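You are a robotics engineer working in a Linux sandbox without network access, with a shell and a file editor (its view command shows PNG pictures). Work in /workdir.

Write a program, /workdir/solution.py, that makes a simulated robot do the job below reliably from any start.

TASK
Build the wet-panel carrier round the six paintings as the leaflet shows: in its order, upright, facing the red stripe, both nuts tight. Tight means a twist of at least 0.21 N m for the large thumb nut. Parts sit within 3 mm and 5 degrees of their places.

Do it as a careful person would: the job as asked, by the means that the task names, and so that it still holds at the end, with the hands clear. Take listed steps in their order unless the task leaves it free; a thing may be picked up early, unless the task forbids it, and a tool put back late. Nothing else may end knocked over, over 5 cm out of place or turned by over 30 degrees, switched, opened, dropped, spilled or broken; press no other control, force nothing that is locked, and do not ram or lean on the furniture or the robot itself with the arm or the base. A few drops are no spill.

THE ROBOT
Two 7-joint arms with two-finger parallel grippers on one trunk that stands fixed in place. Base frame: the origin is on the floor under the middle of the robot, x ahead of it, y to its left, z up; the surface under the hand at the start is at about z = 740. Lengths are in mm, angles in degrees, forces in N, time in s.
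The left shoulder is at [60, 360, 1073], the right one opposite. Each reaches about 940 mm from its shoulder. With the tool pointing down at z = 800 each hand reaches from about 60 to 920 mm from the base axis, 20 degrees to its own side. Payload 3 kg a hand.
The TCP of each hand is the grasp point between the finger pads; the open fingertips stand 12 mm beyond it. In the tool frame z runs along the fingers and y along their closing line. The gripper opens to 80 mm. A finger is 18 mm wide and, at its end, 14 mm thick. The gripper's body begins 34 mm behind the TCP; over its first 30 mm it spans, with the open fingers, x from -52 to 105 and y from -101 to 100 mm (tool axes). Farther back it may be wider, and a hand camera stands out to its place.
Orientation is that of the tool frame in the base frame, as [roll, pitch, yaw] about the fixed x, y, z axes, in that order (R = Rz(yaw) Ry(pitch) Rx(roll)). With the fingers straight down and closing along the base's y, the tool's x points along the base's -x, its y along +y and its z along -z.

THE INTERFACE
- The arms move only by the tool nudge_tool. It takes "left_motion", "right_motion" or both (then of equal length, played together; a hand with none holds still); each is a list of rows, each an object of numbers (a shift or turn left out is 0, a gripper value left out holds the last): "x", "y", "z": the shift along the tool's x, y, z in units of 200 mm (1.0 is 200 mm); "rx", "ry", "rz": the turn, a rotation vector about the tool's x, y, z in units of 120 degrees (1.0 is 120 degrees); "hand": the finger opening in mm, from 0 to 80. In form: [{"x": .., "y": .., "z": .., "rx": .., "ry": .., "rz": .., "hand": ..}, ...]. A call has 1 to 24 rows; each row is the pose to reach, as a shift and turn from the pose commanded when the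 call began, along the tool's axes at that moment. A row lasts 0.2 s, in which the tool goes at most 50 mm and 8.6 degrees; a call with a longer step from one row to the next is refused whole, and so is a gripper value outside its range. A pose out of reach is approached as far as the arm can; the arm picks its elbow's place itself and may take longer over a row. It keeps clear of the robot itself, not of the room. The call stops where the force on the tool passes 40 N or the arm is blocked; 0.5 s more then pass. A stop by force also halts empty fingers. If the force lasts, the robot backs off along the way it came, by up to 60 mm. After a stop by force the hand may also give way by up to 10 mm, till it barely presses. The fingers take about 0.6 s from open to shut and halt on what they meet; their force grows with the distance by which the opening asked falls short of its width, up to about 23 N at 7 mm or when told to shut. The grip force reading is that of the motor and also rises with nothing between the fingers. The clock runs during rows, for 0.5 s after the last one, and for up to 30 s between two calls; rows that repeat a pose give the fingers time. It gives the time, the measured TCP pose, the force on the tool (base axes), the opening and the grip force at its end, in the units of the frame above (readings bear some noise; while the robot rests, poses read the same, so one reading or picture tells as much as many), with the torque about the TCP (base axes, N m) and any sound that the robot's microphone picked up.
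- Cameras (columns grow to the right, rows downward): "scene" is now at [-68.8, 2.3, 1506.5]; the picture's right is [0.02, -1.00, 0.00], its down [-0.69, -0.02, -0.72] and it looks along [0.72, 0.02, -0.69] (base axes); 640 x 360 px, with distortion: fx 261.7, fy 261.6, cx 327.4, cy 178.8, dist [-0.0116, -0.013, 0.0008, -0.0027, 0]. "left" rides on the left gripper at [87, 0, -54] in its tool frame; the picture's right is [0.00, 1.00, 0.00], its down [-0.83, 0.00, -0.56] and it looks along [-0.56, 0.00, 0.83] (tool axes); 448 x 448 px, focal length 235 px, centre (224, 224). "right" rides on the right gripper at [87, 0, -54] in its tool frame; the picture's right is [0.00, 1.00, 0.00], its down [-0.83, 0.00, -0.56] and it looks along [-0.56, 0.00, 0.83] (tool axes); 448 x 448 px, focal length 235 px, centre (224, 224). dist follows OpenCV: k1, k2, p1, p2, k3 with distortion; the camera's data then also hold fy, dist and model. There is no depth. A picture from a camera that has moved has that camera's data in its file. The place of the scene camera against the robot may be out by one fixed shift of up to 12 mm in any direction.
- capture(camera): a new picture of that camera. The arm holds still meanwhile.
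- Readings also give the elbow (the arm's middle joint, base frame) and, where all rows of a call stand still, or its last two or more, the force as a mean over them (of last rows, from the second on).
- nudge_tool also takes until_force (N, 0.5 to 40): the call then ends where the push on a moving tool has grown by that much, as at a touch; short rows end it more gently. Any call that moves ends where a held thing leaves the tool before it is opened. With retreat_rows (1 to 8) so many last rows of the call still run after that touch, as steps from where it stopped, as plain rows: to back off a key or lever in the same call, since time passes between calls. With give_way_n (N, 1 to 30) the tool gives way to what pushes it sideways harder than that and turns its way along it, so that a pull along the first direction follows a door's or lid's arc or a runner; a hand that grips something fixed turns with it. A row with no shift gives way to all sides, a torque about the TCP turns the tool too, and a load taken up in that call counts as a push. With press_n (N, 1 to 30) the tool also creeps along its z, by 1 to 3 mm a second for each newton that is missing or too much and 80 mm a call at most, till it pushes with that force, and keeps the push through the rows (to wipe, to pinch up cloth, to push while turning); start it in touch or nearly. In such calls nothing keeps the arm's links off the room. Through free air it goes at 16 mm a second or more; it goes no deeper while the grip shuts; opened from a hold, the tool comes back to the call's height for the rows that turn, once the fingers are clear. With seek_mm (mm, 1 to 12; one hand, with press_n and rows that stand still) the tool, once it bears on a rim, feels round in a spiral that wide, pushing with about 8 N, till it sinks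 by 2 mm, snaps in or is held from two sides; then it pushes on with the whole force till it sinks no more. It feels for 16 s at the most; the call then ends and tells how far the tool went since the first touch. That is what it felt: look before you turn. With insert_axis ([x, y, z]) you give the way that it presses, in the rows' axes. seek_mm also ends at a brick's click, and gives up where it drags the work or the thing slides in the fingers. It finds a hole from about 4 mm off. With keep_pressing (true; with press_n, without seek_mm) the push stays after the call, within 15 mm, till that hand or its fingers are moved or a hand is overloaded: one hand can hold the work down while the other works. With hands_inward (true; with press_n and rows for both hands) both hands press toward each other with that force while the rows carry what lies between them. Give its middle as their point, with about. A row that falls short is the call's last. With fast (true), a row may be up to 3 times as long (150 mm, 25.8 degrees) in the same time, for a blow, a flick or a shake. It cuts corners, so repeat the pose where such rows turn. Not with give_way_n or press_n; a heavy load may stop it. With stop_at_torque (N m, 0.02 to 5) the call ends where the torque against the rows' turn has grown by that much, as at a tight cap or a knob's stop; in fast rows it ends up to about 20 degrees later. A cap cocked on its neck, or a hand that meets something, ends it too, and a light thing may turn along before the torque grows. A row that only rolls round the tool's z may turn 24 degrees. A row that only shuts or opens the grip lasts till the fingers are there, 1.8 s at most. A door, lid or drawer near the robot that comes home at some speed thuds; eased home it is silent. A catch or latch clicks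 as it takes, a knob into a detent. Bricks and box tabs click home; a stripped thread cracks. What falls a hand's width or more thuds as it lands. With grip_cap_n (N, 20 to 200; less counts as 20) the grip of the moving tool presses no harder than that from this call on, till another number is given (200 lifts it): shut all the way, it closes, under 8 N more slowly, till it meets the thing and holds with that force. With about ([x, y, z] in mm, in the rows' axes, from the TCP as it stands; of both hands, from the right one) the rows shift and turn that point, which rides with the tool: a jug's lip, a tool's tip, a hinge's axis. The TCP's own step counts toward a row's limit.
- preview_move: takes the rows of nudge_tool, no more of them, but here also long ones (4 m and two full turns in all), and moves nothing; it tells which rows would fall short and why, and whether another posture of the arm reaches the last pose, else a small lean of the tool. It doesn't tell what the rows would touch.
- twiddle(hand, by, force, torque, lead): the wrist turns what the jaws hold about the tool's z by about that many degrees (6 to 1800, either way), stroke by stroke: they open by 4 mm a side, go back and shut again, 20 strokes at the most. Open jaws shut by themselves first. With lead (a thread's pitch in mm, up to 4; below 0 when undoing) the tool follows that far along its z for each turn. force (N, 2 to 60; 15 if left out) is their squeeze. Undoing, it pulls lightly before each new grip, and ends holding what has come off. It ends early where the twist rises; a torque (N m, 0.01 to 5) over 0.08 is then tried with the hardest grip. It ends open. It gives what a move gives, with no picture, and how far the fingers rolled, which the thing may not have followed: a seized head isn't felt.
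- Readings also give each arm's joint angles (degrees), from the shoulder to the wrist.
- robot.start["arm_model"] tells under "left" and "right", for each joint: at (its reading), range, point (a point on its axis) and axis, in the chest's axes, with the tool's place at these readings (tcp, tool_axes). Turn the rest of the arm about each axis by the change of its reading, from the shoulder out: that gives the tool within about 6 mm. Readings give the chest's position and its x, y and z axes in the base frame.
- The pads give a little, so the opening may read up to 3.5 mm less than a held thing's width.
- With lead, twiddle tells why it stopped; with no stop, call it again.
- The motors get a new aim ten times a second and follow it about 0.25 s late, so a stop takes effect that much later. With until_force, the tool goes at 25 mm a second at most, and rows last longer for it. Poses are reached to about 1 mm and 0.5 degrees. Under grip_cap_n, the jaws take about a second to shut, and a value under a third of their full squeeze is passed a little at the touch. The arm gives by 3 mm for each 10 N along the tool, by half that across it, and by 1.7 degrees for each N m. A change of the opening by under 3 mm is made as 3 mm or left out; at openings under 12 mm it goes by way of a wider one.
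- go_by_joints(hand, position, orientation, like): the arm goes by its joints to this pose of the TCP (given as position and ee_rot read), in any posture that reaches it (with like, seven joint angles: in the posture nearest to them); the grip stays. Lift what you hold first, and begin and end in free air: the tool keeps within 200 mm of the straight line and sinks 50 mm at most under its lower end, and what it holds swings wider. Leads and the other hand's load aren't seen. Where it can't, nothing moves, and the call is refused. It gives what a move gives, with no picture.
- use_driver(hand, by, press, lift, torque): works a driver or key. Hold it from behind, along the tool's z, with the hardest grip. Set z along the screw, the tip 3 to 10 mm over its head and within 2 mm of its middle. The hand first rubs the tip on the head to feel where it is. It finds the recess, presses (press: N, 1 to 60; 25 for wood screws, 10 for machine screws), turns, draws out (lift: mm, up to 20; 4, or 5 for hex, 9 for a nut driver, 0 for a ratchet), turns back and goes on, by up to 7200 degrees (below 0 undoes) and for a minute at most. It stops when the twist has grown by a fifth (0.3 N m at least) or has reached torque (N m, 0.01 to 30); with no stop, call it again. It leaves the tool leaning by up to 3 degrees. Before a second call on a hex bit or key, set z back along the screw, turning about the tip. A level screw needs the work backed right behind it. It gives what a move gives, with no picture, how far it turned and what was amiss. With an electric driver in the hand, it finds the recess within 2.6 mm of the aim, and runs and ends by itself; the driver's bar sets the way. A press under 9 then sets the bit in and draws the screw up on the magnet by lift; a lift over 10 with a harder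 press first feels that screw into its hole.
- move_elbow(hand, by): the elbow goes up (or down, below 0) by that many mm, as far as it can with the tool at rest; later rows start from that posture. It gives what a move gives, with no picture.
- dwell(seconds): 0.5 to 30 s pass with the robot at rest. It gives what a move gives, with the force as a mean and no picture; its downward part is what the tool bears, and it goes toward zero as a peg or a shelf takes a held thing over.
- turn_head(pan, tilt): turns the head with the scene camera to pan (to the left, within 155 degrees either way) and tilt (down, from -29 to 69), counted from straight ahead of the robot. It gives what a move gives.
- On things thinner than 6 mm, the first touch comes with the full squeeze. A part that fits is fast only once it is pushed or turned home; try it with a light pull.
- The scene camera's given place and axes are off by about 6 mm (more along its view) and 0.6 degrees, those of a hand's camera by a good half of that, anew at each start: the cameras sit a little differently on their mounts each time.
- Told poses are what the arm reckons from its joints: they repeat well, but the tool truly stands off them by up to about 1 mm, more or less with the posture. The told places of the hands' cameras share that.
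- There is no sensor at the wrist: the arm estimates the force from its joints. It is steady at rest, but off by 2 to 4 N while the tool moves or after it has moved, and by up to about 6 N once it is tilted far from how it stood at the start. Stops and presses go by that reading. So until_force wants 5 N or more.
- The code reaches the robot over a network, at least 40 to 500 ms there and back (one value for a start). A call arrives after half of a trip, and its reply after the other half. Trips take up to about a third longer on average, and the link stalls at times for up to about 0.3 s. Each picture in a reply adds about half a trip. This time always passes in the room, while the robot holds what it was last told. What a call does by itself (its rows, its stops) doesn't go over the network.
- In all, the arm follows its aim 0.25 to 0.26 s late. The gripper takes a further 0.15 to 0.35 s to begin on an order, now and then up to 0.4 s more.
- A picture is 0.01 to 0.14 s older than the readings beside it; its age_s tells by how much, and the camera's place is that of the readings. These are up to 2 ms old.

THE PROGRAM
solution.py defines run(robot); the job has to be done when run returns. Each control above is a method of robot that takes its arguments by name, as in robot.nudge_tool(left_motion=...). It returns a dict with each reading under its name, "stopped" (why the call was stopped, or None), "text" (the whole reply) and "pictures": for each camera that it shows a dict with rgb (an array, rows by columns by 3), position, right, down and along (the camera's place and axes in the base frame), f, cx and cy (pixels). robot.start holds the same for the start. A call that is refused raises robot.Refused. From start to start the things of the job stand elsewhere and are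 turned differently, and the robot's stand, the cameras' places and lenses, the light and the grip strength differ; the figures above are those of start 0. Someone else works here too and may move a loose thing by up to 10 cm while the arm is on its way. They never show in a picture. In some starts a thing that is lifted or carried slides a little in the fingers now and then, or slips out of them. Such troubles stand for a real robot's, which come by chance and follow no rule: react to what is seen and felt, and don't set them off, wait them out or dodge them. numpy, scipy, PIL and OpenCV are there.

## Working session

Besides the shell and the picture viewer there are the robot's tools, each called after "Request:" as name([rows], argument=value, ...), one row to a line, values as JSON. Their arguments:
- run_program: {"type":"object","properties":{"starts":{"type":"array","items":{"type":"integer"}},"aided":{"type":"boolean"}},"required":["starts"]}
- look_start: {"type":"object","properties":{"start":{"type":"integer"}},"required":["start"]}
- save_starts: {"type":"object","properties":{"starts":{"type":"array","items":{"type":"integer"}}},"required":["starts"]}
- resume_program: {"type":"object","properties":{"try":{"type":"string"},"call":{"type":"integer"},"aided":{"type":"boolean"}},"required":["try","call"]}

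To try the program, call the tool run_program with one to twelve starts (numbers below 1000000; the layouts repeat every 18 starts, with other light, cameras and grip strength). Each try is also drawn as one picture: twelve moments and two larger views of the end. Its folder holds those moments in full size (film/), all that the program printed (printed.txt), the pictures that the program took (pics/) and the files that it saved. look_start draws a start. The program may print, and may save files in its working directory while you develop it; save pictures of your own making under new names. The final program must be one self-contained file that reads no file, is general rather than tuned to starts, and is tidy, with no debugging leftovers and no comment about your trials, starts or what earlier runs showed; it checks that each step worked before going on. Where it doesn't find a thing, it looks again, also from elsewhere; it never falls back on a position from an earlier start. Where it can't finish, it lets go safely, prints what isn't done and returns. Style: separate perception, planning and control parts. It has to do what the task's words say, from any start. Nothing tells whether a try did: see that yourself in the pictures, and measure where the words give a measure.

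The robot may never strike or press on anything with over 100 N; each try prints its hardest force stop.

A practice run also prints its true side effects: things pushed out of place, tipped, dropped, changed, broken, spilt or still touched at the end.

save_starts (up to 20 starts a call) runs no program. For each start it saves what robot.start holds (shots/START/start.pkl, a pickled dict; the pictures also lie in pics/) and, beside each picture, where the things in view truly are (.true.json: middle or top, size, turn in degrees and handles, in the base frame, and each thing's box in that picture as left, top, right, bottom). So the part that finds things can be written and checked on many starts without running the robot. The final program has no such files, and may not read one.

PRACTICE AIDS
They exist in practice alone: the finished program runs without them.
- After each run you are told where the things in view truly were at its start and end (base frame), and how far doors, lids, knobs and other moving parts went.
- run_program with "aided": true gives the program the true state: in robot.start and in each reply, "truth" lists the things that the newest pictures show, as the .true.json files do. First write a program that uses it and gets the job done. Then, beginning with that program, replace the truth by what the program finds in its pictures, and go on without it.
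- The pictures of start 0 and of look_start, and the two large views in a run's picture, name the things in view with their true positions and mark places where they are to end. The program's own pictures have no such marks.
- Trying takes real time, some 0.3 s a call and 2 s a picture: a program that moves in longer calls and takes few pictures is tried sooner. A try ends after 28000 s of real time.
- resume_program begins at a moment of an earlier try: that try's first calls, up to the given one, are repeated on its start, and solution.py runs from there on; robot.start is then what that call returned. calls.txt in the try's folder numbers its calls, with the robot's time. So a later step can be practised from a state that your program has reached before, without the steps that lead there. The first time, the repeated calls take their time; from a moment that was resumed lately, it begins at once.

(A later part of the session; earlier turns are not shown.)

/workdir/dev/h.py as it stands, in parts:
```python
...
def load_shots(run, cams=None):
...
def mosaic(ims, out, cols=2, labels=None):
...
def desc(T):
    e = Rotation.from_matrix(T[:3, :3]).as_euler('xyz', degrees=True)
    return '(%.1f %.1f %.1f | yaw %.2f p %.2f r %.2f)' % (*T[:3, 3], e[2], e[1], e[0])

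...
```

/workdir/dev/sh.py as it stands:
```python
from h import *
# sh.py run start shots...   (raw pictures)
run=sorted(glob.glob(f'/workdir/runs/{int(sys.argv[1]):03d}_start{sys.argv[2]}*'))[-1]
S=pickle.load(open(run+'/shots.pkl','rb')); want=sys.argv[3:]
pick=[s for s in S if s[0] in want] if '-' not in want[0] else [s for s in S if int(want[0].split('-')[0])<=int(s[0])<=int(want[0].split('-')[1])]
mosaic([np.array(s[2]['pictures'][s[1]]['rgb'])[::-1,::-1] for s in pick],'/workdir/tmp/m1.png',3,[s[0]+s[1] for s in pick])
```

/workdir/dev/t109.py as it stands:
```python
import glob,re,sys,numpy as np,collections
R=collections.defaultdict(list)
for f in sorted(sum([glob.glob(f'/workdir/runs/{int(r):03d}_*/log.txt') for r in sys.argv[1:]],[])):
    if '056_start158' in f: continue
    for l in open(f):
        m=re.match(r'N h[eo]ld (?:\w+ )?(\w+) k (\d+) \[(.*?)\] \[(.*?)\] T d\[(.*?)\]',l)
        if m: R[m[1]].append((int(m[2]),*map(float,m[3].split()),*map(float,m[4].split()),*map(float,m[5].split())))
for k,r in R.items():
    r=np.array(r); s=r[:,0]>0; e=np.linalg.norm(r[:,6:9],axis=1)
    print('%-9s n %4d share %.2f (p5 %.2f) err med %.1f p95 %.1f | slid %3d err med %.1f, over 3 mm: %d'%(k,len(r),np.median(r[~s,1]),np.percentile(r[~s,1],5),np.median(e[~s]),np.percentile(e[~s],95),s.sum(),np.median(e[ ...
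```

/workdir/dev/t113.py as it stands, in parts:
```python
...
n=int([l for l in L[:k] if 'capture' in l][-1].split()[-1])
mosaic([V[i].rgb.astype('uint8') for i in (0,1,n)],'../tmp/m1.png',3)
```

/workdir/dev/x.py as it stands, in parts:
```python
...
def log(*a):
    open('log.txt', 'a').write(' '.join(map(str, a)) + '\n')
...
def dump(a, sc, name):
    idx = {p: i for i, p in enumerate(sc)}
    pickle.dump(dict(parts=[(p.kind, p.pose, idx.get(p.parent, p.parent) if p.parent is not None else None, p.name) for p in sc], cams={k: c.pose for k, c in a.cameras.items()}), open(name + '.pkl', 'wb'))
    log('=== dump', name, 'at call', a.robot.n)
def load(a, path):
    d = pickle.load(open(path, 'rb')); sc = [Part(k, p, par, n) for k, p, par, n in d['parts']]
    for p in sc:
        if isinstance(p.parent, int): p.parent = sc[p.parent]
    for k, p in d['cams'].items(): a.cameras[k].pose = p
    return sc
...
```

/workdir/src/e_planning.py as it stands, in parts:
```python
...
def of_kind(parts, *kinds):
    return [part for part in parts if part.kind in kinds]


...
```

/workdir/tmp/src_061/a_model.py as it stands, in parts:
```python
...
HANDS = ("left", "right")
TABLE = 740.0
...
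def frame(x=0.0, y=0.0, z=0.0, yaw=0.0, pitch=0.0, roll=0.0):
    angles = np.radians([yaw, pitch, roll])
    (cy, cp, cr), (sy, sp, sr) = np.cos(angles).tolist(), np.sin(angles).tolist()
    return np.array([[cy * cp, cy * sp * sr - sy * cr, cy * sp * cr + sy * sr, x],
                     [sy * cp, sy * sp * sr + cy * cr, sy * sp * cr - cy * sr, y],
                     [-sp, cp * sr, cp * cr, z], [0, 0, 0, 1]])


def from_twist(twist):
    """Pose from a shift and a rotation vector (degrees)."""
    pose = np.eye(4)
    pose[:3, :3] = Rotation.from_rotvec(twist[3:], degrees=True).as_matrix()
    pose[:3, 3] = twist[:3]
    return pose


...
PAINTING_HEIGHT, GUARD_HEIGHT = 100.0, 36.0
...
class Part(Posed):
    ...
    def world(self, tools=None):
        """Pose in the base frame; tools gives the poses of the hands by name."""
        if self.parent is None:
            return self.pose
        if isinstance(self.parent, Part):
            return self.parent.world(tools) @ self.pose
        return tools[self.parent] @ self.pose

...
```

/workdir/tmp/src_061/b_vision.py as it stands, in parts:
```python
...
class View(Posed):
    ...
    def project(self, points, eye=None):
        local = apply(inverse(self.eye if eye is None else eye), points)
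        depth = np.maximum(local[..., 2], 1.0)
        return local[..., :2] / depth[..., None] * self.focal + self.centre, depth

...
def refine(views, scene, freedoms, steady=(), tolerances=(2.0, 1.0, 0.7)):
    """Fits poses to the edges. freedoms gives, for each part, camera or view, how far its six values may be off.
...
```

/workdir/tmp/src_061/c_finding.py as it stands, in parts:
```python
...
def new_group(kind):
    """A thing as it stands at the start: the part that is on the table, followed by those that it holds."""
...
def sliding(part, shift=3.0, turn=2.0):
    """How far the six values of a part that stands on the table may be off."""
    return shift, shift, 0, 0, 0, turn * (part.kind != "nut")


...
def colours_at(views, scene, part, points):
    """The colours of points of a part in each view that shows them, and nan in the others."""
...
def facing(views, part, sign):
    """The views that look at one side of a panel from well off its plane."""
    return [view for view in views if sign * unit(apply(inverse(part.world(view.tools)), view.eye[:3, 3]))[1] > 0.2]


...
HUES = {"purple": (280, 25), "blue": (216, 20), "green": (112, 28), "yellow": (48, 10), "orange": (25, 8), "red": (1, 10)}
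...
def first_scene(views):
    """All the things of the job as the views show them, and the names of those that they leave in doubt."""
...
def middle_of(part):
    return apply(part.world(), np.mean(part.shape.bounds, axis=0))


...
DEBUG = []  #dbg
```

```bash
cd /workdir; python dev/t114.py 63; grep -h "^N nut " runs/063*/log.txt | tr '\n' ';'; echo; grep -h "^N nutmiss" runs/063*/log.txt | cut -c11- | tr '\n' ';'; echo; python dev/t109.py 63; grep "^N" runs/063_start188/log.txt | cut -c1-600; sed -n '/^def colours_at/,/^def table_area/p' src/c_finding.py
```

```text
0 20 n 0 stopped 0 seek 0 leaned 0
20 50 n 0 stopped 0 seek 0 leaned 0
50 110 n 0 stopped 0 seek 0 leaned 0
110 150 n 14 stopped 1 seek 1 leaned 1
150 181 n 5 stopped 0 seek 0 leaned 0
N nut 0 0.4 0.4;N nut 0 -0.3 -0.3;N nut 0 0.1 0.1;N nut 0 0.2 0.2;N nut 0 9.9 -0.0;N nut 0 -0.2 -0.2;N nut 0 -0.1 -0.1;N nut 0 0.7 0.7;N nut 0 0.4 0.4;N nut 0 -0.6 -0.6;N nut 0 -0.0 -0.0;N nut 0 -0.1 -0.1;N nut 0 0.2 0.2;N nut 0 0.0 0.0;N nut 0 0.7 0.7;N nut 0 -0.1 -0.1;N nut 0 -0.2 -0.2;N nut 0 0.2 0.2;N nut 0 -0.4 -0.4;
[-1.  -0.3  1.9] 0.2;[-0.6  0.1 -0.2] 0.1;[ 0.3 -0.1  0.1] 0.1;[-0.1 -0.9  0.2] 0.0;[-0.3  0.9 -0. ] 0.1;[-0.1 -0.2 -0.2] 0.2;[-0.3  0.5 -0.2] 0.1;[-0.3 -0.5  0.7] 0.1;[-0.8  0.1  0.3] 0.3;[-0.3 -0.2 -0.5] 0.1;[ 0.1  0.4 -0.1] 0.2;[-0.2 -0.3 -0. ] 0.2;[-0.1 -0.1  0.2] 0.0;[0.2 0.3 0. ] 0.4;[-0.2 -0.2  0.6] 0.3;[-0.4  0.  -0.1] 0.3;[-0.1 -0.  -0.3] 0.2;[-0.5  0.2  0.1] 0.1;[-0.4  0.6 -0.4] 0.4;
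handle    n   48 share 0.92 (p5 0.83) err med 2.0 p95 2.6 | slid   3 err med 2.4, over 3 mm: 1
bar       n   60 share 0.87 (p5 0.76) err med 1.0 p95 1.8 | slid   4 err med 0.7, over 3 mm: 0
wall      n   92 share 0.84 (p5 0.67) err med 1.0 p95 1.7 | slid   0 err med 0.0, over 3 mm: 0
guard     n  151 share 0.82 (p5 0.54) err med 0.9 p95 10.6 | slid  17 err med 0.9, over 3 mm: 3
painting  n  343 share 0.92 (p5 0.83) err med 1.1 p95 11.9 | slid   1 err med 0.4, over 3 mm: 0
nut       n   62 share 0.94 (p5 0.81) err med 0.7 p95 1.3 | slid   1 err med 2.8, over 3 mm: 0
N survey ['colours'] floor 0.83 rack 0.8 rack 0.75 handle 0.77 bar 0.86 stand 0.83 stand 0.8 nut 0.8 nut 0.73  [np.float32(0.38), np.float32(0.08)] leaflet 0.61
N    [] [array([-0.86,  1.91, -1.25,  0.07,  0.11,  0.13]), array([-2.11, -1.57, -0.88,  0.07, -0.06, -0.28])]
N survey ['colours'] floor 0.76 rack 0.81 rack 0.77 handle 0.77 bar 0.87 stand 0.85 stand 0.8 nut 0.84 nut 0.81  [np.float32(0.38), np.float32(0.1)] leaflet 0.63
N    [] [array([-0.8 ,  1.89, -1.16,  0.08,  0.1 ,  0.13]), array([-2.41, -1.73, -0.79,  0.06,  0.  , -0.27])]
N !!!! trouble can't make out the colours ['survey']
N survey ['colours'] floor 0.78 rack 0.78 rack 0.74 handle 0.8 bar 0.86 stand 0.84 stand 0.79 nut 0.79 nut 0.76  [np.float32(0.38), np.float32(0.09)] leaflet 0.63
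N    [] [array([-0.71,  1.88, -1.34,  0.09,  0.1 ,  0.13]), array([-2.11, -1.34, -0.92,  0.12, -0.04, -0.3 ])]
N survey ['colours'] floor 0.78 rack 0.8 rack 0.76 handle 0.8 bar 0.87 stand 0.84 stand 0.81 nut 0.84 nut 0.83  [np.float32(0.38), np.float32(0.1)] leaflet 0.65
N    [] [array([-0.33,  1.87, -1.15,  0.08,  0.05,  0.15]), array([-2.62, -1.41, -0.74,  0.1 ,  0.04, -0.29])]
N !!!! trouble can't make out the colours ['survey']
def colours_at(views, scene, part, points):
    """The colours of points of a part in each view that shows them, and nan in the others."""
    colours = []
    for view in views:
        spots = apply(part.world(view.tools), points)
        pixels, depth = view.project(spots)
        shown = view.shows(pixels) & ~hidden(spots, view, scene) & (depth > 30) & (depth < 750)
        colours.append(np.where(shown[:, None], view.sample(pixels[None])[0], np.nan))
    return np.array(colours)


def known_mean(values, default=0.0):
    values = values[np.isfinite(values)]
    return values.mean() if len(values) > 5 else default


def stripe_lead(views, scene, floor):
    """How much redder the floor is along the edge where its stripe should be than along the opposite one."""
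    redness = []
    for y in (-78, 78):
        red, green, _ = colours_at(views, scene, floor, [(x, y, FLOOR_TOP + 0.5) for x in range(-50, 51, 5)]).T
        redness.append(known_mean((red - green) / (red + green + 10)))
    return redness[0] - redness[1]


def groove_lead(views, scene, wall):
    """How much more the face that should be grooved is striped at the grooves' pitch than the other face."""
    depths = []
    for x in (8.3, -8.3):
        line = [(x, y, z) for z in (40, 60, 80, 100) for y in np.arange(-72, 72, 2.25)]
        light = np.log(colours_at(views, scene, wall, line).sum(2) + 30).reshape(len(views), 4, 8, 8)
        wave = (light * np.exp(2j * np.pi * np.arange(8) / 8)).mean(3).reshape(len(views), -1)
        depths.append(max(abs(known_mean(row)) for row in wave))
    return depths[0] - depths[1]


def facing(views, part, sign):
    """The views that look at one side of a panel from well off its plane."""
    return [view for view in views if sign * unit(apply(inverse(part.world(view.tools)), view.eye[:3, 3]))[1] > 0.2]


def faces_backward(views, scene, painting):
    """Whether the side that should be painted is plain, while the other one shows a picture."""
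    spreads = []
    for sign in (-1, 1):
        grid = [(x, 2.3 * sign, z) for x in range(-66, 67, 4) for z in range(56, 95, 4)]
        shown = [colours[colours.max(1) < 250] for colours in colours_at(facing(views, painting, sign), scene, painting, grid)]
        spreads.append([(colours / (colours.sum(1, keepdims=True) + 20)).std(0).sum() for colours in shown if len(colours) > 200])
    painting.spreads = spreads  #dbg
    return all(spreads) and max(spreads[0]) < 0.028 and min(spreads[1]) > 2.5 * max(spreads[0])


HUES = {"purple": (280, 25), "blue": (216, 20), "green": (112, 28), "yellow": (48, 10), "orange": (25, 8), "red": (1, 10)}


def hue_shares(views, scene, painting):
    """How much of each of the hues a painting shows near its top, where others shine on it least."""
    colours = [colours_at(views, scene, painting, [(x, 0, PAINTING_HEIGHT + 0.3) for x in range(-70, 71, 2)])]
    for sign in (-1, 1):
        grid = [(x, 2.3 * sign, z) for x in range(-68, 69, 4) for z in range(60, 97, 6)]
        colours.append(colours_at(facing(views, painting, sign), scene, painting, grid))
    colours = np.nan_to_num(np.concatenate([some.reshape(-1, 3) for some in colours]))
    hue, saturation, value = cv2.cvtColor(np.float32(colours[None] / 255), cv2.COLOR_RGB2HSV)[0].T
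    weight = np.clip(saturation - 0.12, 0, 0.4) * np.minimum(value * 3, 1)
    return {name + " painting": np.exp(-0.5 * (wrap(hue - middle) / width) ** 2) @ weight / (weight.sum() + 1)
            for name, (middle, width) in HUES.items()}


def name_paintings(views, scene, paintings):
    """Names the paintings after their colours. Returns how much of its colour the faintest one shows."""
    shares = [list(hue_shares(views, scene, painting).values()) for painting in paintings]
    rows, columns = linear_sum_assignment(-np.log(np.array(shares) + 0.02))
    for row, column in zip(rows, columns):
        paintings[row].name = list(HUES)[column] + " painting"
    DEBUG.append(("colours", np.array(shares)))  #dbg
    return np.array(shares)[rows, columns].min()


WORK_AREA = ((300, -740), (1020, 740))
THINGS = ("rack", "rack", "handle", "bar", "stand", "stand", "nut", "nut")
FOUND = 0.55


def turn_round(part):
    part.pose = part.pose @ frame(yaw=180)


def read_details(views, parts):
    """Settles what the outlines leave open: the sides of the stripe, the grooves and the pictures, and the colours.

    Returns whether the stripe and the colours were plain to see.
    """
    floor = next(part for part in parts if part.kind == "floor")
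    if stripe_lead(views, parts, floor) < 0:
        turn_round(floor)
    for part in parts:
        if part.kind == "wall" and groove_lead(views, parts, part) < -0.08:
            turn_round(part)
        if part.kind == "painting" and faces_backward(views, parts, part):
            turn_round(part)
    clearness = name_paintings(views, parts, [part for part in parts if part.kind == "painting"])
    DEBUG.append(("details", stripe_lead(views, parts, floor), clearness))  #dbg
    return stripe_lead(views, parts, floor) > 0.04 and clearness > 0.15


def first_scene(views):
    """All the things of the job as the views show them, and the names of those that they leave in doubt."""
    floor, share = find_floor(views, WORK_AREA)
    parts, doubts = [floor], [] if share >= FOUND else ["floor"]
    for kind in THINGS:
        group = new_group(kind)
        share = locate(group, views, parts, Overhead(views, WORK_AREA, parts))
        if share < FOUND:
            doubts.append(kind)
            continue
        parts += group
        if kind != "nut":
            calibrate(views, parts, (2, 1))
    if not doubts and not read_details(views, parts):
        doubts.append("colours")
    leaflet, middle = new_group("leaflet"), floor.pose[:2, 3]
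    if locate(leaflet, views, parts, Overhead(views, (middle + (100, -450), middle + (560, 450)), parts, 1000)) > 0.45:
        parts += leaflet
    return parts, doubts


def table_area(views, parts):
```

```bash
cd /workdir/dev; python sh.py 063 188 0-11 >/dev/null
```

```text
(no output)
```

View /workdir/tmp/m1.png

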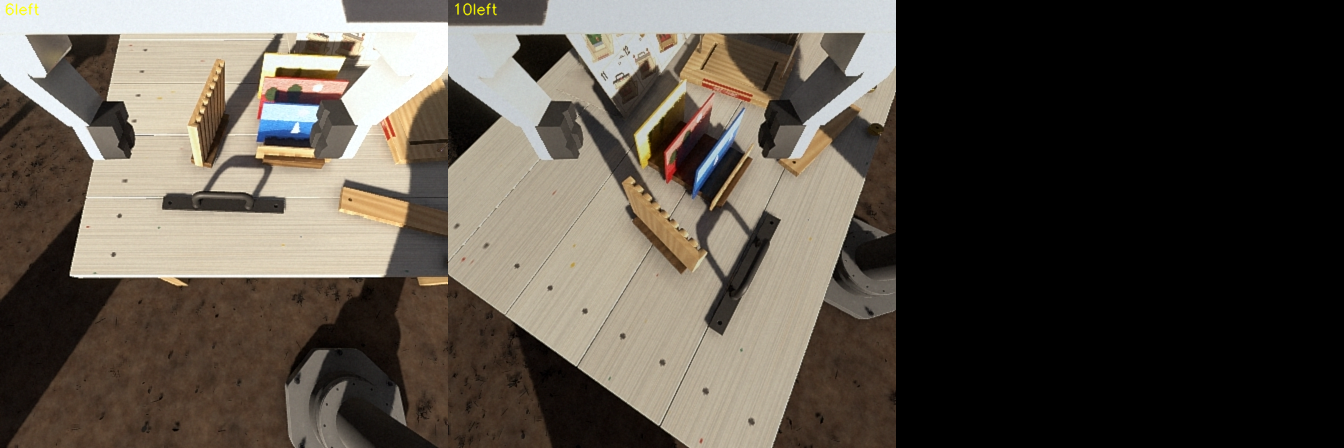

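```bash
cd /workdir/dev; cat > t116.py <<'E'
from h import *
V,cams=load_shots('/workdir/runs/063_start188'); V=V[:12]
parts,m=first_scene(V); print(m); print([d[1] for d in DEBUG if d[0]=='colours'][-1]); print(list(HUES))
P=of_kind(parts,'painting')
for p in P: print(p.name,desc(p.world()),p.spreads)
pickle.dump(([(p.kind,p.pose,parts.index(p.parent) if p.parent else None,p.name) for p in parts],{n:c.pose for n,c in cams.items()}),open('../tmp/s188.pkl','wb'))
ims=[]
for v in V[6:]+V[:2]:
    pc=np.mean([middle_of(p) for p in (P[:3] if (P[0].world()[1,3]<0)==(v.camera.name=='right') else P[3:])],0); x,y=np.clip(v.project(pc[None])[0][0],100,348).astype(int)
    ims.append(cv2.resize(v.rgb[y-100:y+100,x-100:x+100][::-1,::-1].astype('uint8'),None,fx=2,fy=2))
mosaic(ims,'../tmp/m1.png',4)
E
python t116.py
```

```text
['colours']
[[0.   0.   0.01 0.14 0.88 0.05]
 [0.08 0.   0.   0.   0.05 0.57]
 [0.   0.   0.58 0.09 0.   0.  ]
 [0.05 0.9  0.   0.   0.   0.  ]
 [0.01 0.   0.02 0.06 0.26 0.53]
 [0.   0.   0.06 0.77 0.15 0.  ]]
['purple', 'blue', 'green', 'yellow', 'orange', 'red']
orange painting (770.5 -154.2 745.0 | yaw -87.72 p 0.00 r 0.00) [[np.float32(0.18285432), np.float32(0.16168259), np.float32(0.11425646), np.float32(0.15541305), np.float32(0.1593102)], []]
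purple painting (830.4 -151.9 745.0 | yaw -87.72 p 0.00 r 0.00) [[np.float32(0.08650738), np.float32(0.10130318), np.float32(0.07074374), np.float32(0.076421276), np.float32(0.0810774), np.float32(0.07579602), np.float32(0.08530721)], []]
green painting (890.4 -149.5 745.0 | yaw -87.72 p 0.00 r 0.00) [[np.float32(0.09979882), np.float32(0.13650832), np.float32(0.10760443), np.float32(0.14737764), np.float32(0.12530455)], []]
blue painting (724.7 336.5 745.0 | yaw -94.10 p 0.00 r 0.00) [[np.float32(0.09119739), np.float32(0.100235276)], []]
red painting (784.6 332.2 745.0 | yaw -94.10 p 0.00 r 0.00) [[np.float32(0.12607458), np.float32(0.12408329), np.float32(0.14740083), np.float32(0.1463697)], []]
yellow painting (844.4 327.9 745.0 | yaw -94.10 p 0.00 r 0.00) [[np.float32(0.22072083), np.float32(0.1706878), np.float32(0.19037265), np.float32(0.19518673), np.float32(0.2040412), np.float32(0.1805639)], []]
```

View /workdir/tmp/m1.png

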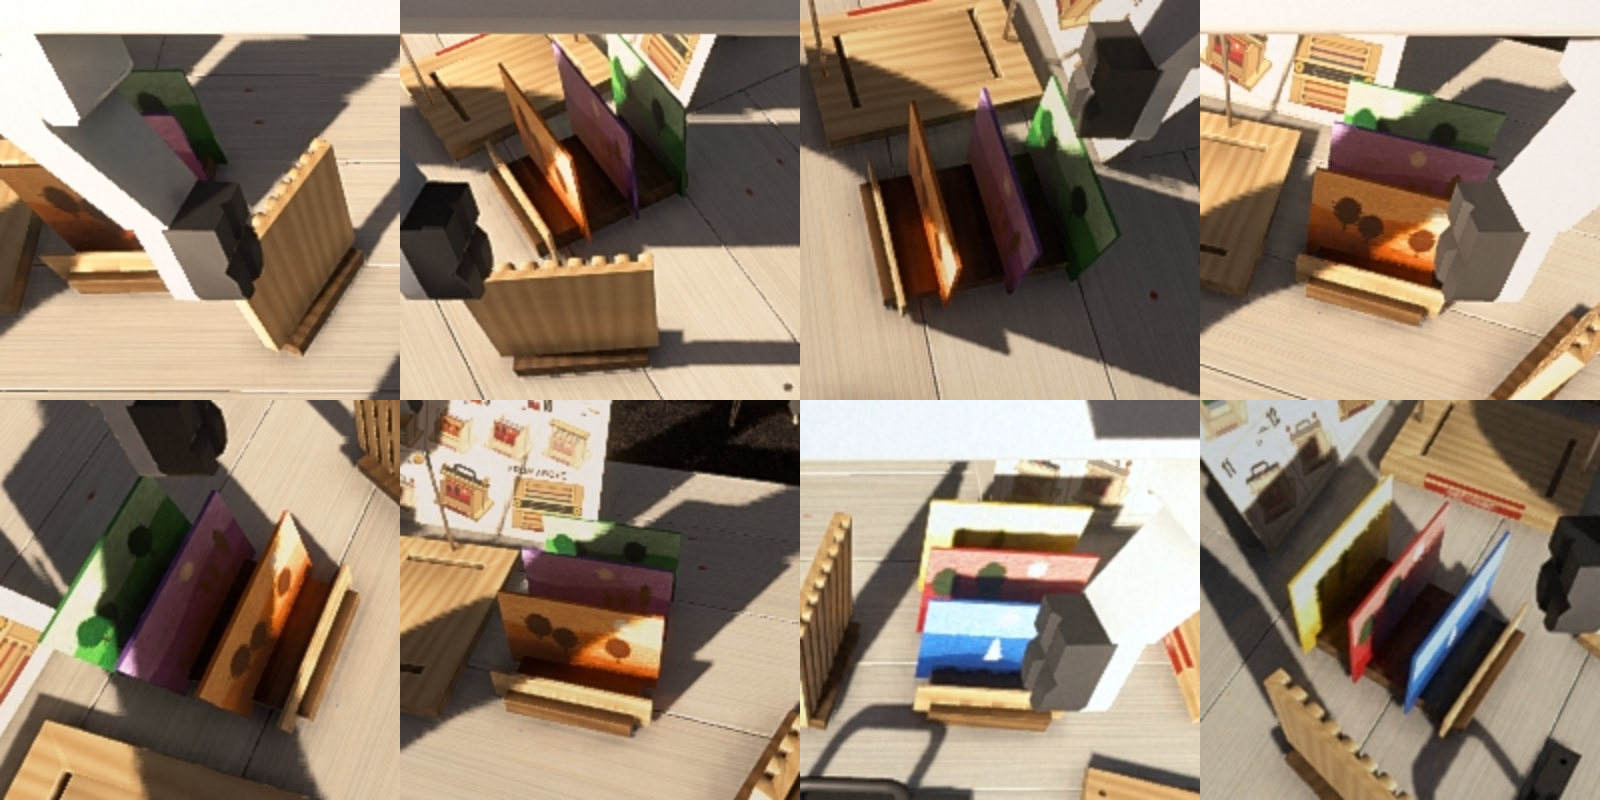

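```bash
cd /workdir/dev; cat > t117.py <<'E'
from h import *
import re, ast
seen={}
for f in sorted(glob.glob('/workdir/runs/0[3-6]*/shots.pkl')):
    R=os.path.dirname(f); s=int(R.split('start')[-1])
    if not os.path.exists(R+'/log.txt'): continue
    L=open(R+'/log.txt').read().split('\n')
    k=next((i for i,l in enumerate(L) if l.startswith('N survey')),None)
    if k is None or sum('capture' in l for l in L[:k])!=12 or 'follow' in L[k] or "['rack'," in L[k]: continue
    seen[s]=(R,L[k+1])
seen[188]=('/workdir/runs/063_start188',None)
part=int(sys.argv[1]); out={}
for s in sorted(seen)[part::2]:
    R,line=seen[s]; V,cams=load_shots(R); V=V[:12]
    if s==188:
        d,c=pickle.load(open('../tmp/s188.pkl','rb')); racks=[p[1] for p in d if p[0]=='rack']
        for n in c: cams[n].pose=c[n]
    else:
        racks=[frame(float(x),float(y),TABLE,float(a)) for x,y,a in re.findall(r"\('rack', (-?\d+), (-?\d+), (-?\d+)\)",line)]
        tw=[np.array([float(x) for x in a.split(',')]) for a in re.findall(r'array\(\[(.*?)\]\)',line)]
        if len(racks)!=2 or len(tw)!=2: print('skip',s); continue
        for n,t in zip(HANDS,tw): cams[n].pose=from_twist(t)
    sc=[]
    for r in sorted(racks,key=lambda r:r[1,3]):
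        g=new_group('rack'); g[0].pose=r; sc+=g
    for r in of_kind(sc,'rack'): refine(V,sc,{r:sliding(r)},tolerances=(1.5,1.0))
    rec=[]
    for p in of_kind(sc,'painting'):
        top=colours_at(V,sc,p,[(x,0,PAINTING_HEIGHT+.3) for x in range(-70,71,2)]).reshape(-1,3)
        face=[colours_at(facing(V,p,sg),sc,p,[(x,2.3*sg,z) for x in range(-68,69,4) for z in range(60,97,6)]).reshape(-1,3) for sg in (-1,1)]
        rec.append([c[np.isfinite(c[:,0])].astype('f4') for c in [top]+face])
    out[s]=rec
pickle.dump(out,open(f'../tmp/cols{part}.pkl','wb')); print(len(out))
E
export OMP_NUM_THREADS=1; python t117.py 0 & python t117.py 1; wait
```

```text
40
40
```

```bash
cd /workdir; grep -n "^N" runs/063_start192/log.txt | grep -v "N hold\|N loose" | cut -c1-190 | sed -n 1,90p
```

```text
41:N survey [] floor 0.89 rack 0.75 rack 0.67 handle 0.72 bar 0.82 stand 0.78 stand 0.66 nut 0.77 nut 0.75  [np.float32(0.32), np.float32(0.69)] leaflet 0.63
42:N    [('floor', 763, 164, 175), ('rack', 780, -129, -97), ('rack', 707, 394, -90), ('handle', 514, 369, 84), ('bar', 565, 65, 94), ('stand', 701, -353, 94), ('stand', 718, 548, -102), ('n
43:N plan [('bar', [-70, -174, -4]), ('nut', [-29, -1, 0]), ('floor', [-120, -50, 12]), ('rack', [-45, 5, 0])]
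49:N sight bar base [ 0.3 -0.7  0. ] own  [ 0.93 67.76] T d[-1.5 -1.   0. ] yaw 0.1 tilt 0
54:N along bar 1.0
70:N lowered bar -0.4 0.3
74:N sight bar base [-0.9 -0.4 -0.5] own  [ 0.92 59.13] T d[-0.9 -0.2  0. ] yaw 0.5 tilt 0
81:N sight nut base [-0.6 -1.   0. ] own  [ 0.79 20.92] T d[0.4 1.2 0. ] yaw 6.0 tilt 0
98:N lowered nut -0.4 0.1
102:N sight nut base [ 0.3 -0.4  0. ] own  [ 0.83 21.63] T d[0.2 0.3 0. ] yaw 6.0 tilt 0
108:N sight floor base [ 0.1 -0.9 -0.2] own  [  0.84 163.38] T d[-0.9 -1.5 -0.5] yaw 0.2 tilt 0
117:N sight floor base [ 0.7 10.  -5.9] own  [  0.73 161.92] T d[-0.7 -1.2 -0.5] yaw 0.2 tilt 0
120:N sight floor base [-0.2  0.   0. ] own  [  0.79 161.39] T d[-1.  -1.2 -0.5] yaw 0.2 tilt 0
129:N sight floor base [ 0.1  2.1 -1.7] own  [  0.72 160.44] T d[-0.1 -0.6 -0.5] yaw -0.4 tilt 0
133:N sight floor base [-0.   0.5 -0. ] own  [  0.81 163.24] T d[-0.2 -0.1 -0.5] yaw -0.3 tilt 0
143:N sight floor base [-0.6 -1.2 -0.6] own  [  0.8  161.17] T d[-1.  -0.4 -0.5] yaw 0.5 tilt 0
149:N sight orange painting base [-0.1 -0.8  0.2] own [ 0.2  0.2  0.   0.2 -0.  -0. ] [ 0.98 44.22] T d[0.5 0.4 0. ] yaw 0.4 tilt 0
157:N sight orange painting base [-0.1  1.2  0.2] own [ 0.2 -0.1 -0.   0.4  0.  -0.2] [ 0.96 34.45] T d[0.1 0.6 0. ] yaw 0.4 tilt 0
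158:N == choice wall right 0.4 (90, 0) call 163
164:N sight wall base [ 0.5 -0.5 -0.1] own [0.1 0.  0.  0.  0.  0. ] [ 0.89 69.2 ] T d[-0.4 -0.2 -0.5] yaw -0.0 tilt 0
176:N over wall [ 0.3 -0.1  0.1  0.   0.4  0.3] 0.81 base [ 0.1 -0.  -0. ] T d[0.1 0.  0.3] yaw -0.2 tilt 0
180:N over wall [ 0.7 -0.  -0.2  0.  -0.4 -0.1] 0.89 base [ 0.1 -0.  -0. ] T d[-0.5  0.6 -0.5] yaw -0.1 tilt 0
186:N over wall [ 0.3 -0.   0.  -0.1  0.1  0. ] 0.89 base [ 0.1 -0.1 -0. ] T d[-0.3  0.4  0.6] yaw -0.5 tilt 0
187:N lowered wall -0.1 0.2
191:N seat wall [(0.88, [-0.7, 0.0]), (0.78, [-0.7, 0.0]), (0.41, [19.7, -1.4])]
192:N confirm wall -0.6 T d[-0.2  0.4 -0.5] yaw 0.5 tilt 0
193:N == choice wall left 0.4 (90, 0) call 191
201:N sight wall base [ 0.4 -0.1 -0.1] own [ 0.  -0.5  0.   0.   0.   0. ] [ 0.84 69.41] T d[-0.1 -1.1 -0.5] yaw 0.3 tilt 0
213:N floor [-0.9 -1.8 -0. ] 0.84 T d[-1.2 -0.9 -0.5] yaw 0.5 tilt 0
214:N over wall [-0.   0.5  0.6  0.2  0.9 -0.2] 0.68 base [ 0.5 -0.   0.1] T d[-0.6 -0.8  1.3] yaw 0.1 tilt 0
218:N over wall [ 0.6  0.3 -0.2  0.2 -0.4  0.4] 0.73 base [0.4 0.1 0.1] T d[-0.3 -0.6  0.2] yaw 0.1 tilt 1
223:N over wall [ 0.6  0.4 -0.3  0.1 -0.5  0.3] 0.75 base [0.5 0.  0.1] T d[-0.2 -1.   0.1] yaw 0.5 tilt 0
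224:N lowered wall 0.4 0.5
228:N seat wall [(0.84, [0.3, 0.0]), (0.74, [0.4, 0.0]), (0.32, [21.5, -1.0])]
229:N confirm wall 0.4 T d[-1.1 -1.5 -0.5] yaw 0.1 tilt 0
230:N == choice guard left 3.2 (180, 1.5) call 220
232:N perch [586.5 516.1] -90.2
237:N sight guard base [ 0.6 -2.3  0. ] own [ 0.1 -0.  -0.   1.  -0.   0.1] [ 0.8  27.01] T d[ 0.8 -0.7  0. ] yaw 0.1 tilt 0
264:N held guard k 0 [0.44 0.44] [-0. -0.  0.] T d[-3.5 -2.   0.8] yaw 0.5 tilt 0
265:N over guard [-0.   0.2 -0.  -0.  -0.   0. ] 0.52 base [0.4 0.4 0.2] T d[-3.5 -1.8  0.8] yaw 0.1 tilt 0
272:N level guard -0.9
277:N over guard [ 0.   0.2 -0.   0.4  0.   0. ] 0.63 base [ 0.   0.5 -0. ] T d[-3.2 -1.8 -0.6] yaw 0.2 tilt 3
287:N floor [ 2.4 -1.3  0.7] 0.58 T d[ 2.4 -1.7 -0.5] yaw -0.4 tilt 0
288:N over guard [ 0.   0.2 -0.   0.2  0.   0.1] 0.75 base [-1.3  1.1 -0.6] T d[-3.4 -1.3 -0.3] yaw 0.3 tilt 0
289:N dipped guard True [ 0.   0.1 -0. ]
291:N slid guard 93 16.9
295:N floor [-2.2 -0.4  0.1] 0.38 T d[-1.2 -1.4 -0.5] yaw 0.0 tilt 0
296:N seat guard [(0.83, [0.2, 0.1]), (0.78, [12.0, 0.0]), (0.76, [19.9, 3.0])]
297:N confirm guard 0.3 T d[-4.6 -2.  17. ] yaw 0.0 tilt 1
298:N == choice guard right 3.4 (0, 1.5) call 272
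300:N perch [ 586.5 -233.9] -96.2
306:N sight guard base [ 0.3  0.5 -0.2] own [ 0.4 -0.1 -0.   0.4 -0.   0.1] [ 0.97 30.82] T d[0.3 0.4 0. ] yaw 0.3 tilt 0
330:N floor [1.5 2.1 1.6] 0.36 T d[ 0.1  0.9 -0.5] yaw -1.6 tilt 0
331:N over guard [-0.  -0.   0.  -0.   0.  -0.1] 0.94 base [-0.4  0.6 -0.5] T d[-0.3  0.2 -0.4] yaw 0.0 tilt 0
334:N level guard -10.6
338:N held guard k 0 [0.44 0.44] [-0.  0.  0.] T d[ -1.1   0.7 -11. ] yaw -0.0 tilt 3
339:N floor [ 2.8 -0.8 -0.9] 0.38 T d[ 2.5  0.9 -0.5] yaw -0.1 tilt 0
340:N over guard [ 0.   0.1  0.   0.1 -0.   0.1] 0.55 base [ 0.2 -0.1 -0.2] T d[ -1.2   1.  -11.1] yaw 0.0 tilt 3
346:N floor [-1.7 -0.1  0.5] 0.4 T d[ 1.   0.5 -0.5] yaw -0.4 tilt 0
347:N over guard [-0.  -0.1  0.  -0.1  0.   0.1] 0.52 base [-0.1  0.4 -0.1] T d[ -0.7   0.3 -10.4] yaw -0.2 tilt 0
348:N dipped guard True [-0.  -0.1 -0. ]
355:N slid guard 83 53.5
356:N !!!! trouble the guard sticks in its grooves ['assemble', 'seat_panel', 'slide_down']
363:N held guard k 1 [0.57 0.59] [-4.5 11.1 -2.4] T d[0.4 0.8 0.3] yaw 0.0 tilt 0
371:N lowered guard 1.4 0.3
375:N == choice guard right 0.3 (0, 0) call 332
379:N sight guard base [ 0.7 -1.  -0.1] own  [ 0.95 29.7 ] T d[0.5 0.5 0. ] yaw 0.3 tilt 0
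391:N floor [-0.4  1.4  0.4] 0.4 T d[-2.6  0.2 -0.5] yaw -1.7 tilt 0
392:N over guard [ 0.  -0.  -0.  -0.  -0.  -0.1] 0.88 base [ 0.4 -0.2 -0.2] T d[ 0.1 -0.1 -0.6] yaw -0.1 tilt 0
395:N level guard -12.6
399:N held guard k 0 [0.47 0.47] [ 0. -0.  0.] T d[ -0.7   0.  -12.9] yaw 0.4 tilt 4
400:N floor [ 2.3 -0.1 -1.2] 0.41 T d[ 0.   0.2 -0.5] yaw -0.3 tilt 0
401:N over guard [ 0.  -0.1 -0.  -0.1 -0.  -0. ] 0.5 base [-0.2  0.2 -0.1] T d[ -0.7   0.1 -12.9] yaw 0.4 tilt 4
407:N held guard k 1 [0.56 0.62] [-4.   9.7 -4. ] T d[ 0.1 -0.1 -2.7] yaw -0.4 tilt 0
408:N floor [ 0.6 -0.5 -0.4] 0.44 T d[ 0.5 -0.  -0.5] yaw 0.1 tilt 0
409:N over guard [-0.  -0.   0.  -0.1  0.   0. ] 0.94 base [-0.8  0.2  0.2] T d[ 0.1 -0.  -2.7] yaw -0.4 tilt 0
410:N dipped guard True [-6.6  0.1 14.3]
414:N floor [-0.7 -0.1  0.4] 0.48 T d[-1.  -0.  -0.5] yaw -0.4 tilt 0
415:N over guard [-0.  -0.  -0.  -0.1  0.   0.1] 0.84 base [ 0.3  0.2 -0.3] T d[ 0.7  0.3 -2.8] yaw -0.3 tilt 0
418:N level guard -11.2
423:N floor [ 0.3 -0.3 -0.1] 0.52 T d[-0.4 -0.1 -0.5] yaw -0.1 tilt 0
424:N over guard [-0.  -0.1  0.  -0.1  0.  -0. ] 0.56 base [-0.1  0.2 -0. ] T d[ -0.1   0.3 -14.1] yaw 0.6 tilt 1
433:N held guard k 1 [0.42 0.51] [-5.3 12.4  1.6] T d[ 0.8  0.4 -0.4] yaw -0.4 tilt 4
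434:N floor [-0.   0.  -0.1] 0.45 T d[-0.6  0.1 -0.5] yaw 0.1 tilt 0
435:N over guard [ 0. -0. -0. -0.  0. -0.] 0.96 base [ 0.5  0.  -0. ] T d[ 0.7  0.4 -0.4] yaw -0.4 tilt 4
436:N dipped guard True [-4.2  0.  10.5]
440:N over guard [ 0. -0. -0. -0.  0. -0.] 0.87 base [ 0.7  0.1 -0.1] T d[ 0.6  0.3 -1.4] yaw -0.5 tilt 4
443:N level guard -11.8
448:N over guard [-0.  -0.1  0.  -0.1  0.   0.1] 0.58 base [-0.4  0.1 -0.1] T d[  0.4   0.4 -12.3] yaw -0.3 tilt 1
456:N held guard k 1 [0.53 0.54] [-4.6  7.2 -2.4] T d[ 1.5  0.1 -4.6] yaw -0.2 tilt 2
```

```bash
cd /workdir; sed -n 237,297p runs/063_start192/log.txt | sed 's/ q \[.*\] t/ t/' | cut -c1-210
```

```text
N sight guard base [ 0.6 -2.3  0. ] own [ 0.1 -0.  -0.   1.  -0.   0.1] [ 0.8  27.01] T d[ 0.8 -0.7  0. ] yaw 0.1 tilt 0
  #226 nudge l 9 {'until_force': 14.0} [624.7, 490.3, 793.0] [179.9, -54.9, -90.2] F [0.9, 1.0, 1.0] M [-0.12, 0.12, -0.15] gap 15.8 t 380.4 
  #227 nudge l 7 {'until_force': 9.0} [624.7, 469.7, 778.3] [179.9, -54.9, -90.3] F [0.6, 0.9, 0.5] M [-0.25, 0.22, -0.17] gap 15.8 t 382.6 
  #228 nudge l 1  [624.7, 469.9, 778.2] [179.9, -54.9, -90.2] F [0.6, 0.9, 0.5] M [-0.23, 0.26, -0.19] gap 3.2 t 383.9 
  #229 nudge l 6 {'until_force': 14.0} [624.4, 469.9, 800.9] [179.9, -54.9, -90.2] F [0.6, 0.4, -2.4] M [-0.41, 0.15, -0.22] gap 3.2 t 385.9 
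  #231 capture left shot 46
N hold guard k 0 [0.72 0.72] [ 0. -0. -0.] T d[ 1.6 -0.9  0.3] yaw 0.2 tilt 0
  #232 nudge l 3  [624.4, 469.6, 917.5] [180.0, -54.9, -90.0] F [1.5, 0.2, -0.6] M [-0.17, 0.22, -0.22] gap 3.2 t 389.9 
  #233 go_by l 0 {'like': array([-37.,  36.,   0.,  95.,  41.,  90.,  37.])} [587.8, 591.0, 917.5] [180.0, -54.9, -90.0] F [1.1, 1.4, -1.0] M [-0.3, 0.05, -0.41] gap 3.2 t 391.9 
  #234 nudge l 3  [586.7, 592.2, 798.2] [180.0, -54.9, -90.0] F [0.7, 0.5, -0.8] M [-0.18, 0.21, -0.21] gap 3.2 t 394.1 
  #236 capture left shot 47
N hold guard k 0 [0.89 0.89] [-0.  0. -0.] T d[ 1.3 -1.  -0. ] yaw 0.2 tilt 0
  #237 nudge l 13 {'until_force': 6.0} [586.9, 592.4, 790.0] [180.0, -55.0, -90.0] F [0.9, 0.7, 1.1] M [-0.19, 0.2, -0.21] gap 0.0 t 398.0 stopped in row 6 (left hand): the held thing left the tool; the command
      stopped in row 6 (left hand): the held thing left the tool; the commanded pose is now the measured one
  #238 nudge l 1  [586.9, 592.4, 790.0] [180.0, -55.0, -90.0] F [0.9, 0.6, 0.5] M [-0.2, 0.18, -0.21] gap 0.0 t 399.0 
  #239 nudge l 9 {'until_force': 6.0} [587.8, 592.9, 790.0] [180.0, -55.0, -90.0] F [0.3, 0.8, 0.6] M [-0.09, 0.24, -0.11] gap 0.0 t 400.3 stopped in row 3 (left hand): the force on the tool changed by as much 
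      stopped in row 3 (left hand): the force on the tool changed by as much as was asked; the commanded pose now lies on the row's line, as far along as the tool got
  #240 nudge l 1  [587.1, 592.3, 789.9] [180.0, -55.0, -90.0] F [0.2, 1.1, -0.1] M [-0.13, 0.21, -0.05] gap 13.0 t 401.5 
  #241 nudge l 9  [587.3, 517.2, 760.9] [180.0, -20.1, -89.8] F [0.8, 0.9, 0.7] M [0.01, 0.13, -0.03] gap 13.0 t 404.9 
  #242 nudge l 1  [587.3, 517.1, 761.2] [-179.9, -20.0, -90.1] F [0.6, 0.4, 0.5] M [-0.05, 0.15, -0.11] gap 4.0 t 406.2 
  #243 nudge l 2  [587.1, 516.3, 775.7] [180.0, -20.1, -90.2] F [0.7, 1.0, -1.2] M [-0.26, 0.1, -0.18] gap 4.0 t 407.4 
  #245 capture left shot 48
N hold guard k 0 [0.53 0.53] [-0. -0.  0.] T d[ 0.4 -3.5  1.3] yaw 0.8 tilt 0
  #246 nudge l 4  [588.0, 516.1, 936.6] [-179.9, -20.0, -90.1] F [0.5, 1.0, 0.1] M [-0.25, 0.07, 0.0] gap 4.0 t 411.6 
  #247 go_by l 0 {'like': array([16., 30.,  0., 95.,  8., 75., 19.])} [639.6, 170.2, 937.0] [179.9, -19.8, -174.1] F [0.2, -0.5, -0.3] M [0.04, 0.04, 0.1] gap 4.0 t 414.1 
  #248 nudge l 1  [639.4, 169.6, 920.2] [179.9, -19.8, -174.1] F [-0.6, 0.6, 0.4] M [-0.04, -0.08, 0.01] gap 4.0 t 415.8 
  #250 capture left shot 49
N held guard k 0 [0.44 0.44] [-0. -0.  0.] T d[-3.5 -2.   0.8] yaw 0.5 tilt 0
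N over guard [-0.   0.2 -0.  -0.  -0.   0. ] 0.52 base [0.4 0.4 0.2] T d[-3.5 -1.8  0.8] yaw 0.1 tilt 0
  #251 nudge l 1  [638.2, 168.4, 915.0] [180.0, -19.8, -174.1] F [0.8, 0.3, 0.5] M [0.04, 0.08, -0.02] gap 4.0 t 418.7 
  #252 nudge l 22 {'until_force': 6.0} [638.5, 168.8, 884.1] [179.9, -19.9, -174.1] F [-0.1, 0.9, 1.5] M [0.02, 0.04, -0.03] gap 4.0 t 423.2 stopped in row 19 (left hand): the force on the tool changed by as mu
      stopped in row 19 (left hand): the force on the tool changed by as much as was asked; the commanded pose now lies on the row's line, as far along as the tool got
  #253 nudge l 1  [638.6, 168.8, 884.1] [179.9, -19.9, -174.1] F [-0.1, 0.7, 1.1] M [0.0, 0.0, -0.02] gap 4.0 t 424.2 
  #254 nudge l 6 {'until_force': 6.0} [639.0, 168.9, 884.1] [179.9, -19.9, -174.1] F [0.0, 1.1, 1.2] M [0.0, -0.05, -0.03] gap 4.0 t 425.7 stopped in row 3 (left hand): the force on the tool changed by as much 
      stopped in row 3 (left hand): the force on the tool changed by as much as was asked; the commanded pose now lies on the row's line, as far along as the tool got
N level guard -0.9
  #255 nudge l 2  [638.9, 168.9, 890.4] [179.9, -19.8, -174.1] F [0.0, 0.4, -0.9] M [-0.08, 0.01, -0.09] gap 4.0 t 426.9 
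  #256 nudge l 1  [639.1, 177.3, 894.5] [-179.9, -16.4, -174.2] F [0.5, -0.8, -1.0] M [0.04, 0.18, -0.12] gap 4.0 t 427.9 
  #258 capture left shot 50
N hold guard k 0 [0.6 0.6] [ 0. -0.  0.] T d[-3.2 -2.3 -0.6] yaw 0.3 tilt 3
N over guard [ 0.   0.2 -0.   0.4  0.   0. ] 0.63 base [ 0.   0.5 -0. ] T d[-3.2 -1.8 -0.6] yaw 0.2 tilt 3
  #259 nudge l 1  [638.9, 177.4, 891.3] [179.6, -16.4, -174.0] F [0.2, -0.3, 0.0] M [-0.07, 0.05, 0.04] gap 4.0 t 430.7 
  #260 nudge l 1  [639.0, 177.5, 892.5] [179.6, -16.4, -174.0] F [-0.3, 0.3, -0.3] M [-0.15, -0.02, 0.03] gap 4.0 t 431.7 
  #261 nudge l 1  [638.0, 178.5, 891.0] [179.6, -16.4, -174.0] F [-0.2, 0.1, -0.2] M [-0.22, 0.01, 0.05] gap 4.0 t 432.7 
  #262 nudge l 1  [638.0, 177.5, 892.3] [179.6, -16.4, -174.0] F [-0.4, 0.5, -0.5] M [-0.22, 0.01, 0.03] gap 4.0 t 433.6 
  #263 nudge l 1  [638.9, 177.5, 891.0] [179.6, -16.4, -174.0] F [-0.6, 0.3, 0.2] M [-0.16, -0.04, 0.02] gap 4.0 t 434.6 
  #264 nudge l 6 {'until_force': 7.0} [638.9, 177.6, 883.3] [179.6, -16.4, -174.0] F [0.5, 0.9, 1.5] M [-0.17, 0.0, 0.15] gap 4.0 t 436.6 
  #265 nudge l 19 {'until_force': 7.0} [637.5, 177.7, 864.2] [179.6, -20.2, -174.1] F [0.5, -0.2, 1.5] M [0.02, 0.02, 0.11] gap 4.0 t 441.2 
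  #267 capture left shot 51
N hold guard k 0 [0.71 0.71] [ 0. -0.  0.] T d[-3.4 -1.7 -0.3] yaw 0.5 tilt 0
N floor [ 2.4 -1.3  0.7] 0.58 T d[ 2.4 -1.7 -0.5] yaw -0.4 tilt 0
N over guard [ 0.   0.2 -0.   0.2  0.   0.1] 0.75 base [-1.3  1.1 -0.6] T d[-3.4 -1.3 -0.3] yaw 0.3 tilt 0
N dipped guard True [ 0.   0.1 -0. ]
  #268 nudge l 19 {'until_force': 8.0} [637.5, 178.1, 792.9] [179.7, -20.2, -174.1] F [4.2, 0.5, 4.5] M [-0.03, 0.01, 0.07] gap 4.0 t 447.7 
N slid guard 93 16.9
  #269 nudge l 1  [637.4, 178.1, 792.9] [179.6, -20.2, -174.1] F [-0.3, 0.4, 1.8] M [-0.02, -0.05, 0.04] gap 11.9 t 449.5 
  #270 nudge l 9  [635.6, 177.4, 915.3] [179.6, -20.2, -174.1] F [-0.7, -0.1, -2.0] M [0.12, 0.09, -0.11] gap 11.9 t 452.1 
  #272 capture left shot 52
N floor [-2.2 -0.4  0.1] 0.38 T d[-1.2 -1.4 -0.5] yaw 0.0 tilt 0
N seat guard [(0.83, [0.2, 0.1]), (0.78, [12.0, 0.0]), (0.76, [19.9, 3.0])]
N confirm guard 0.3 T d[-4.6 -2.  17. ] yaw 0.0 tilt 1
```

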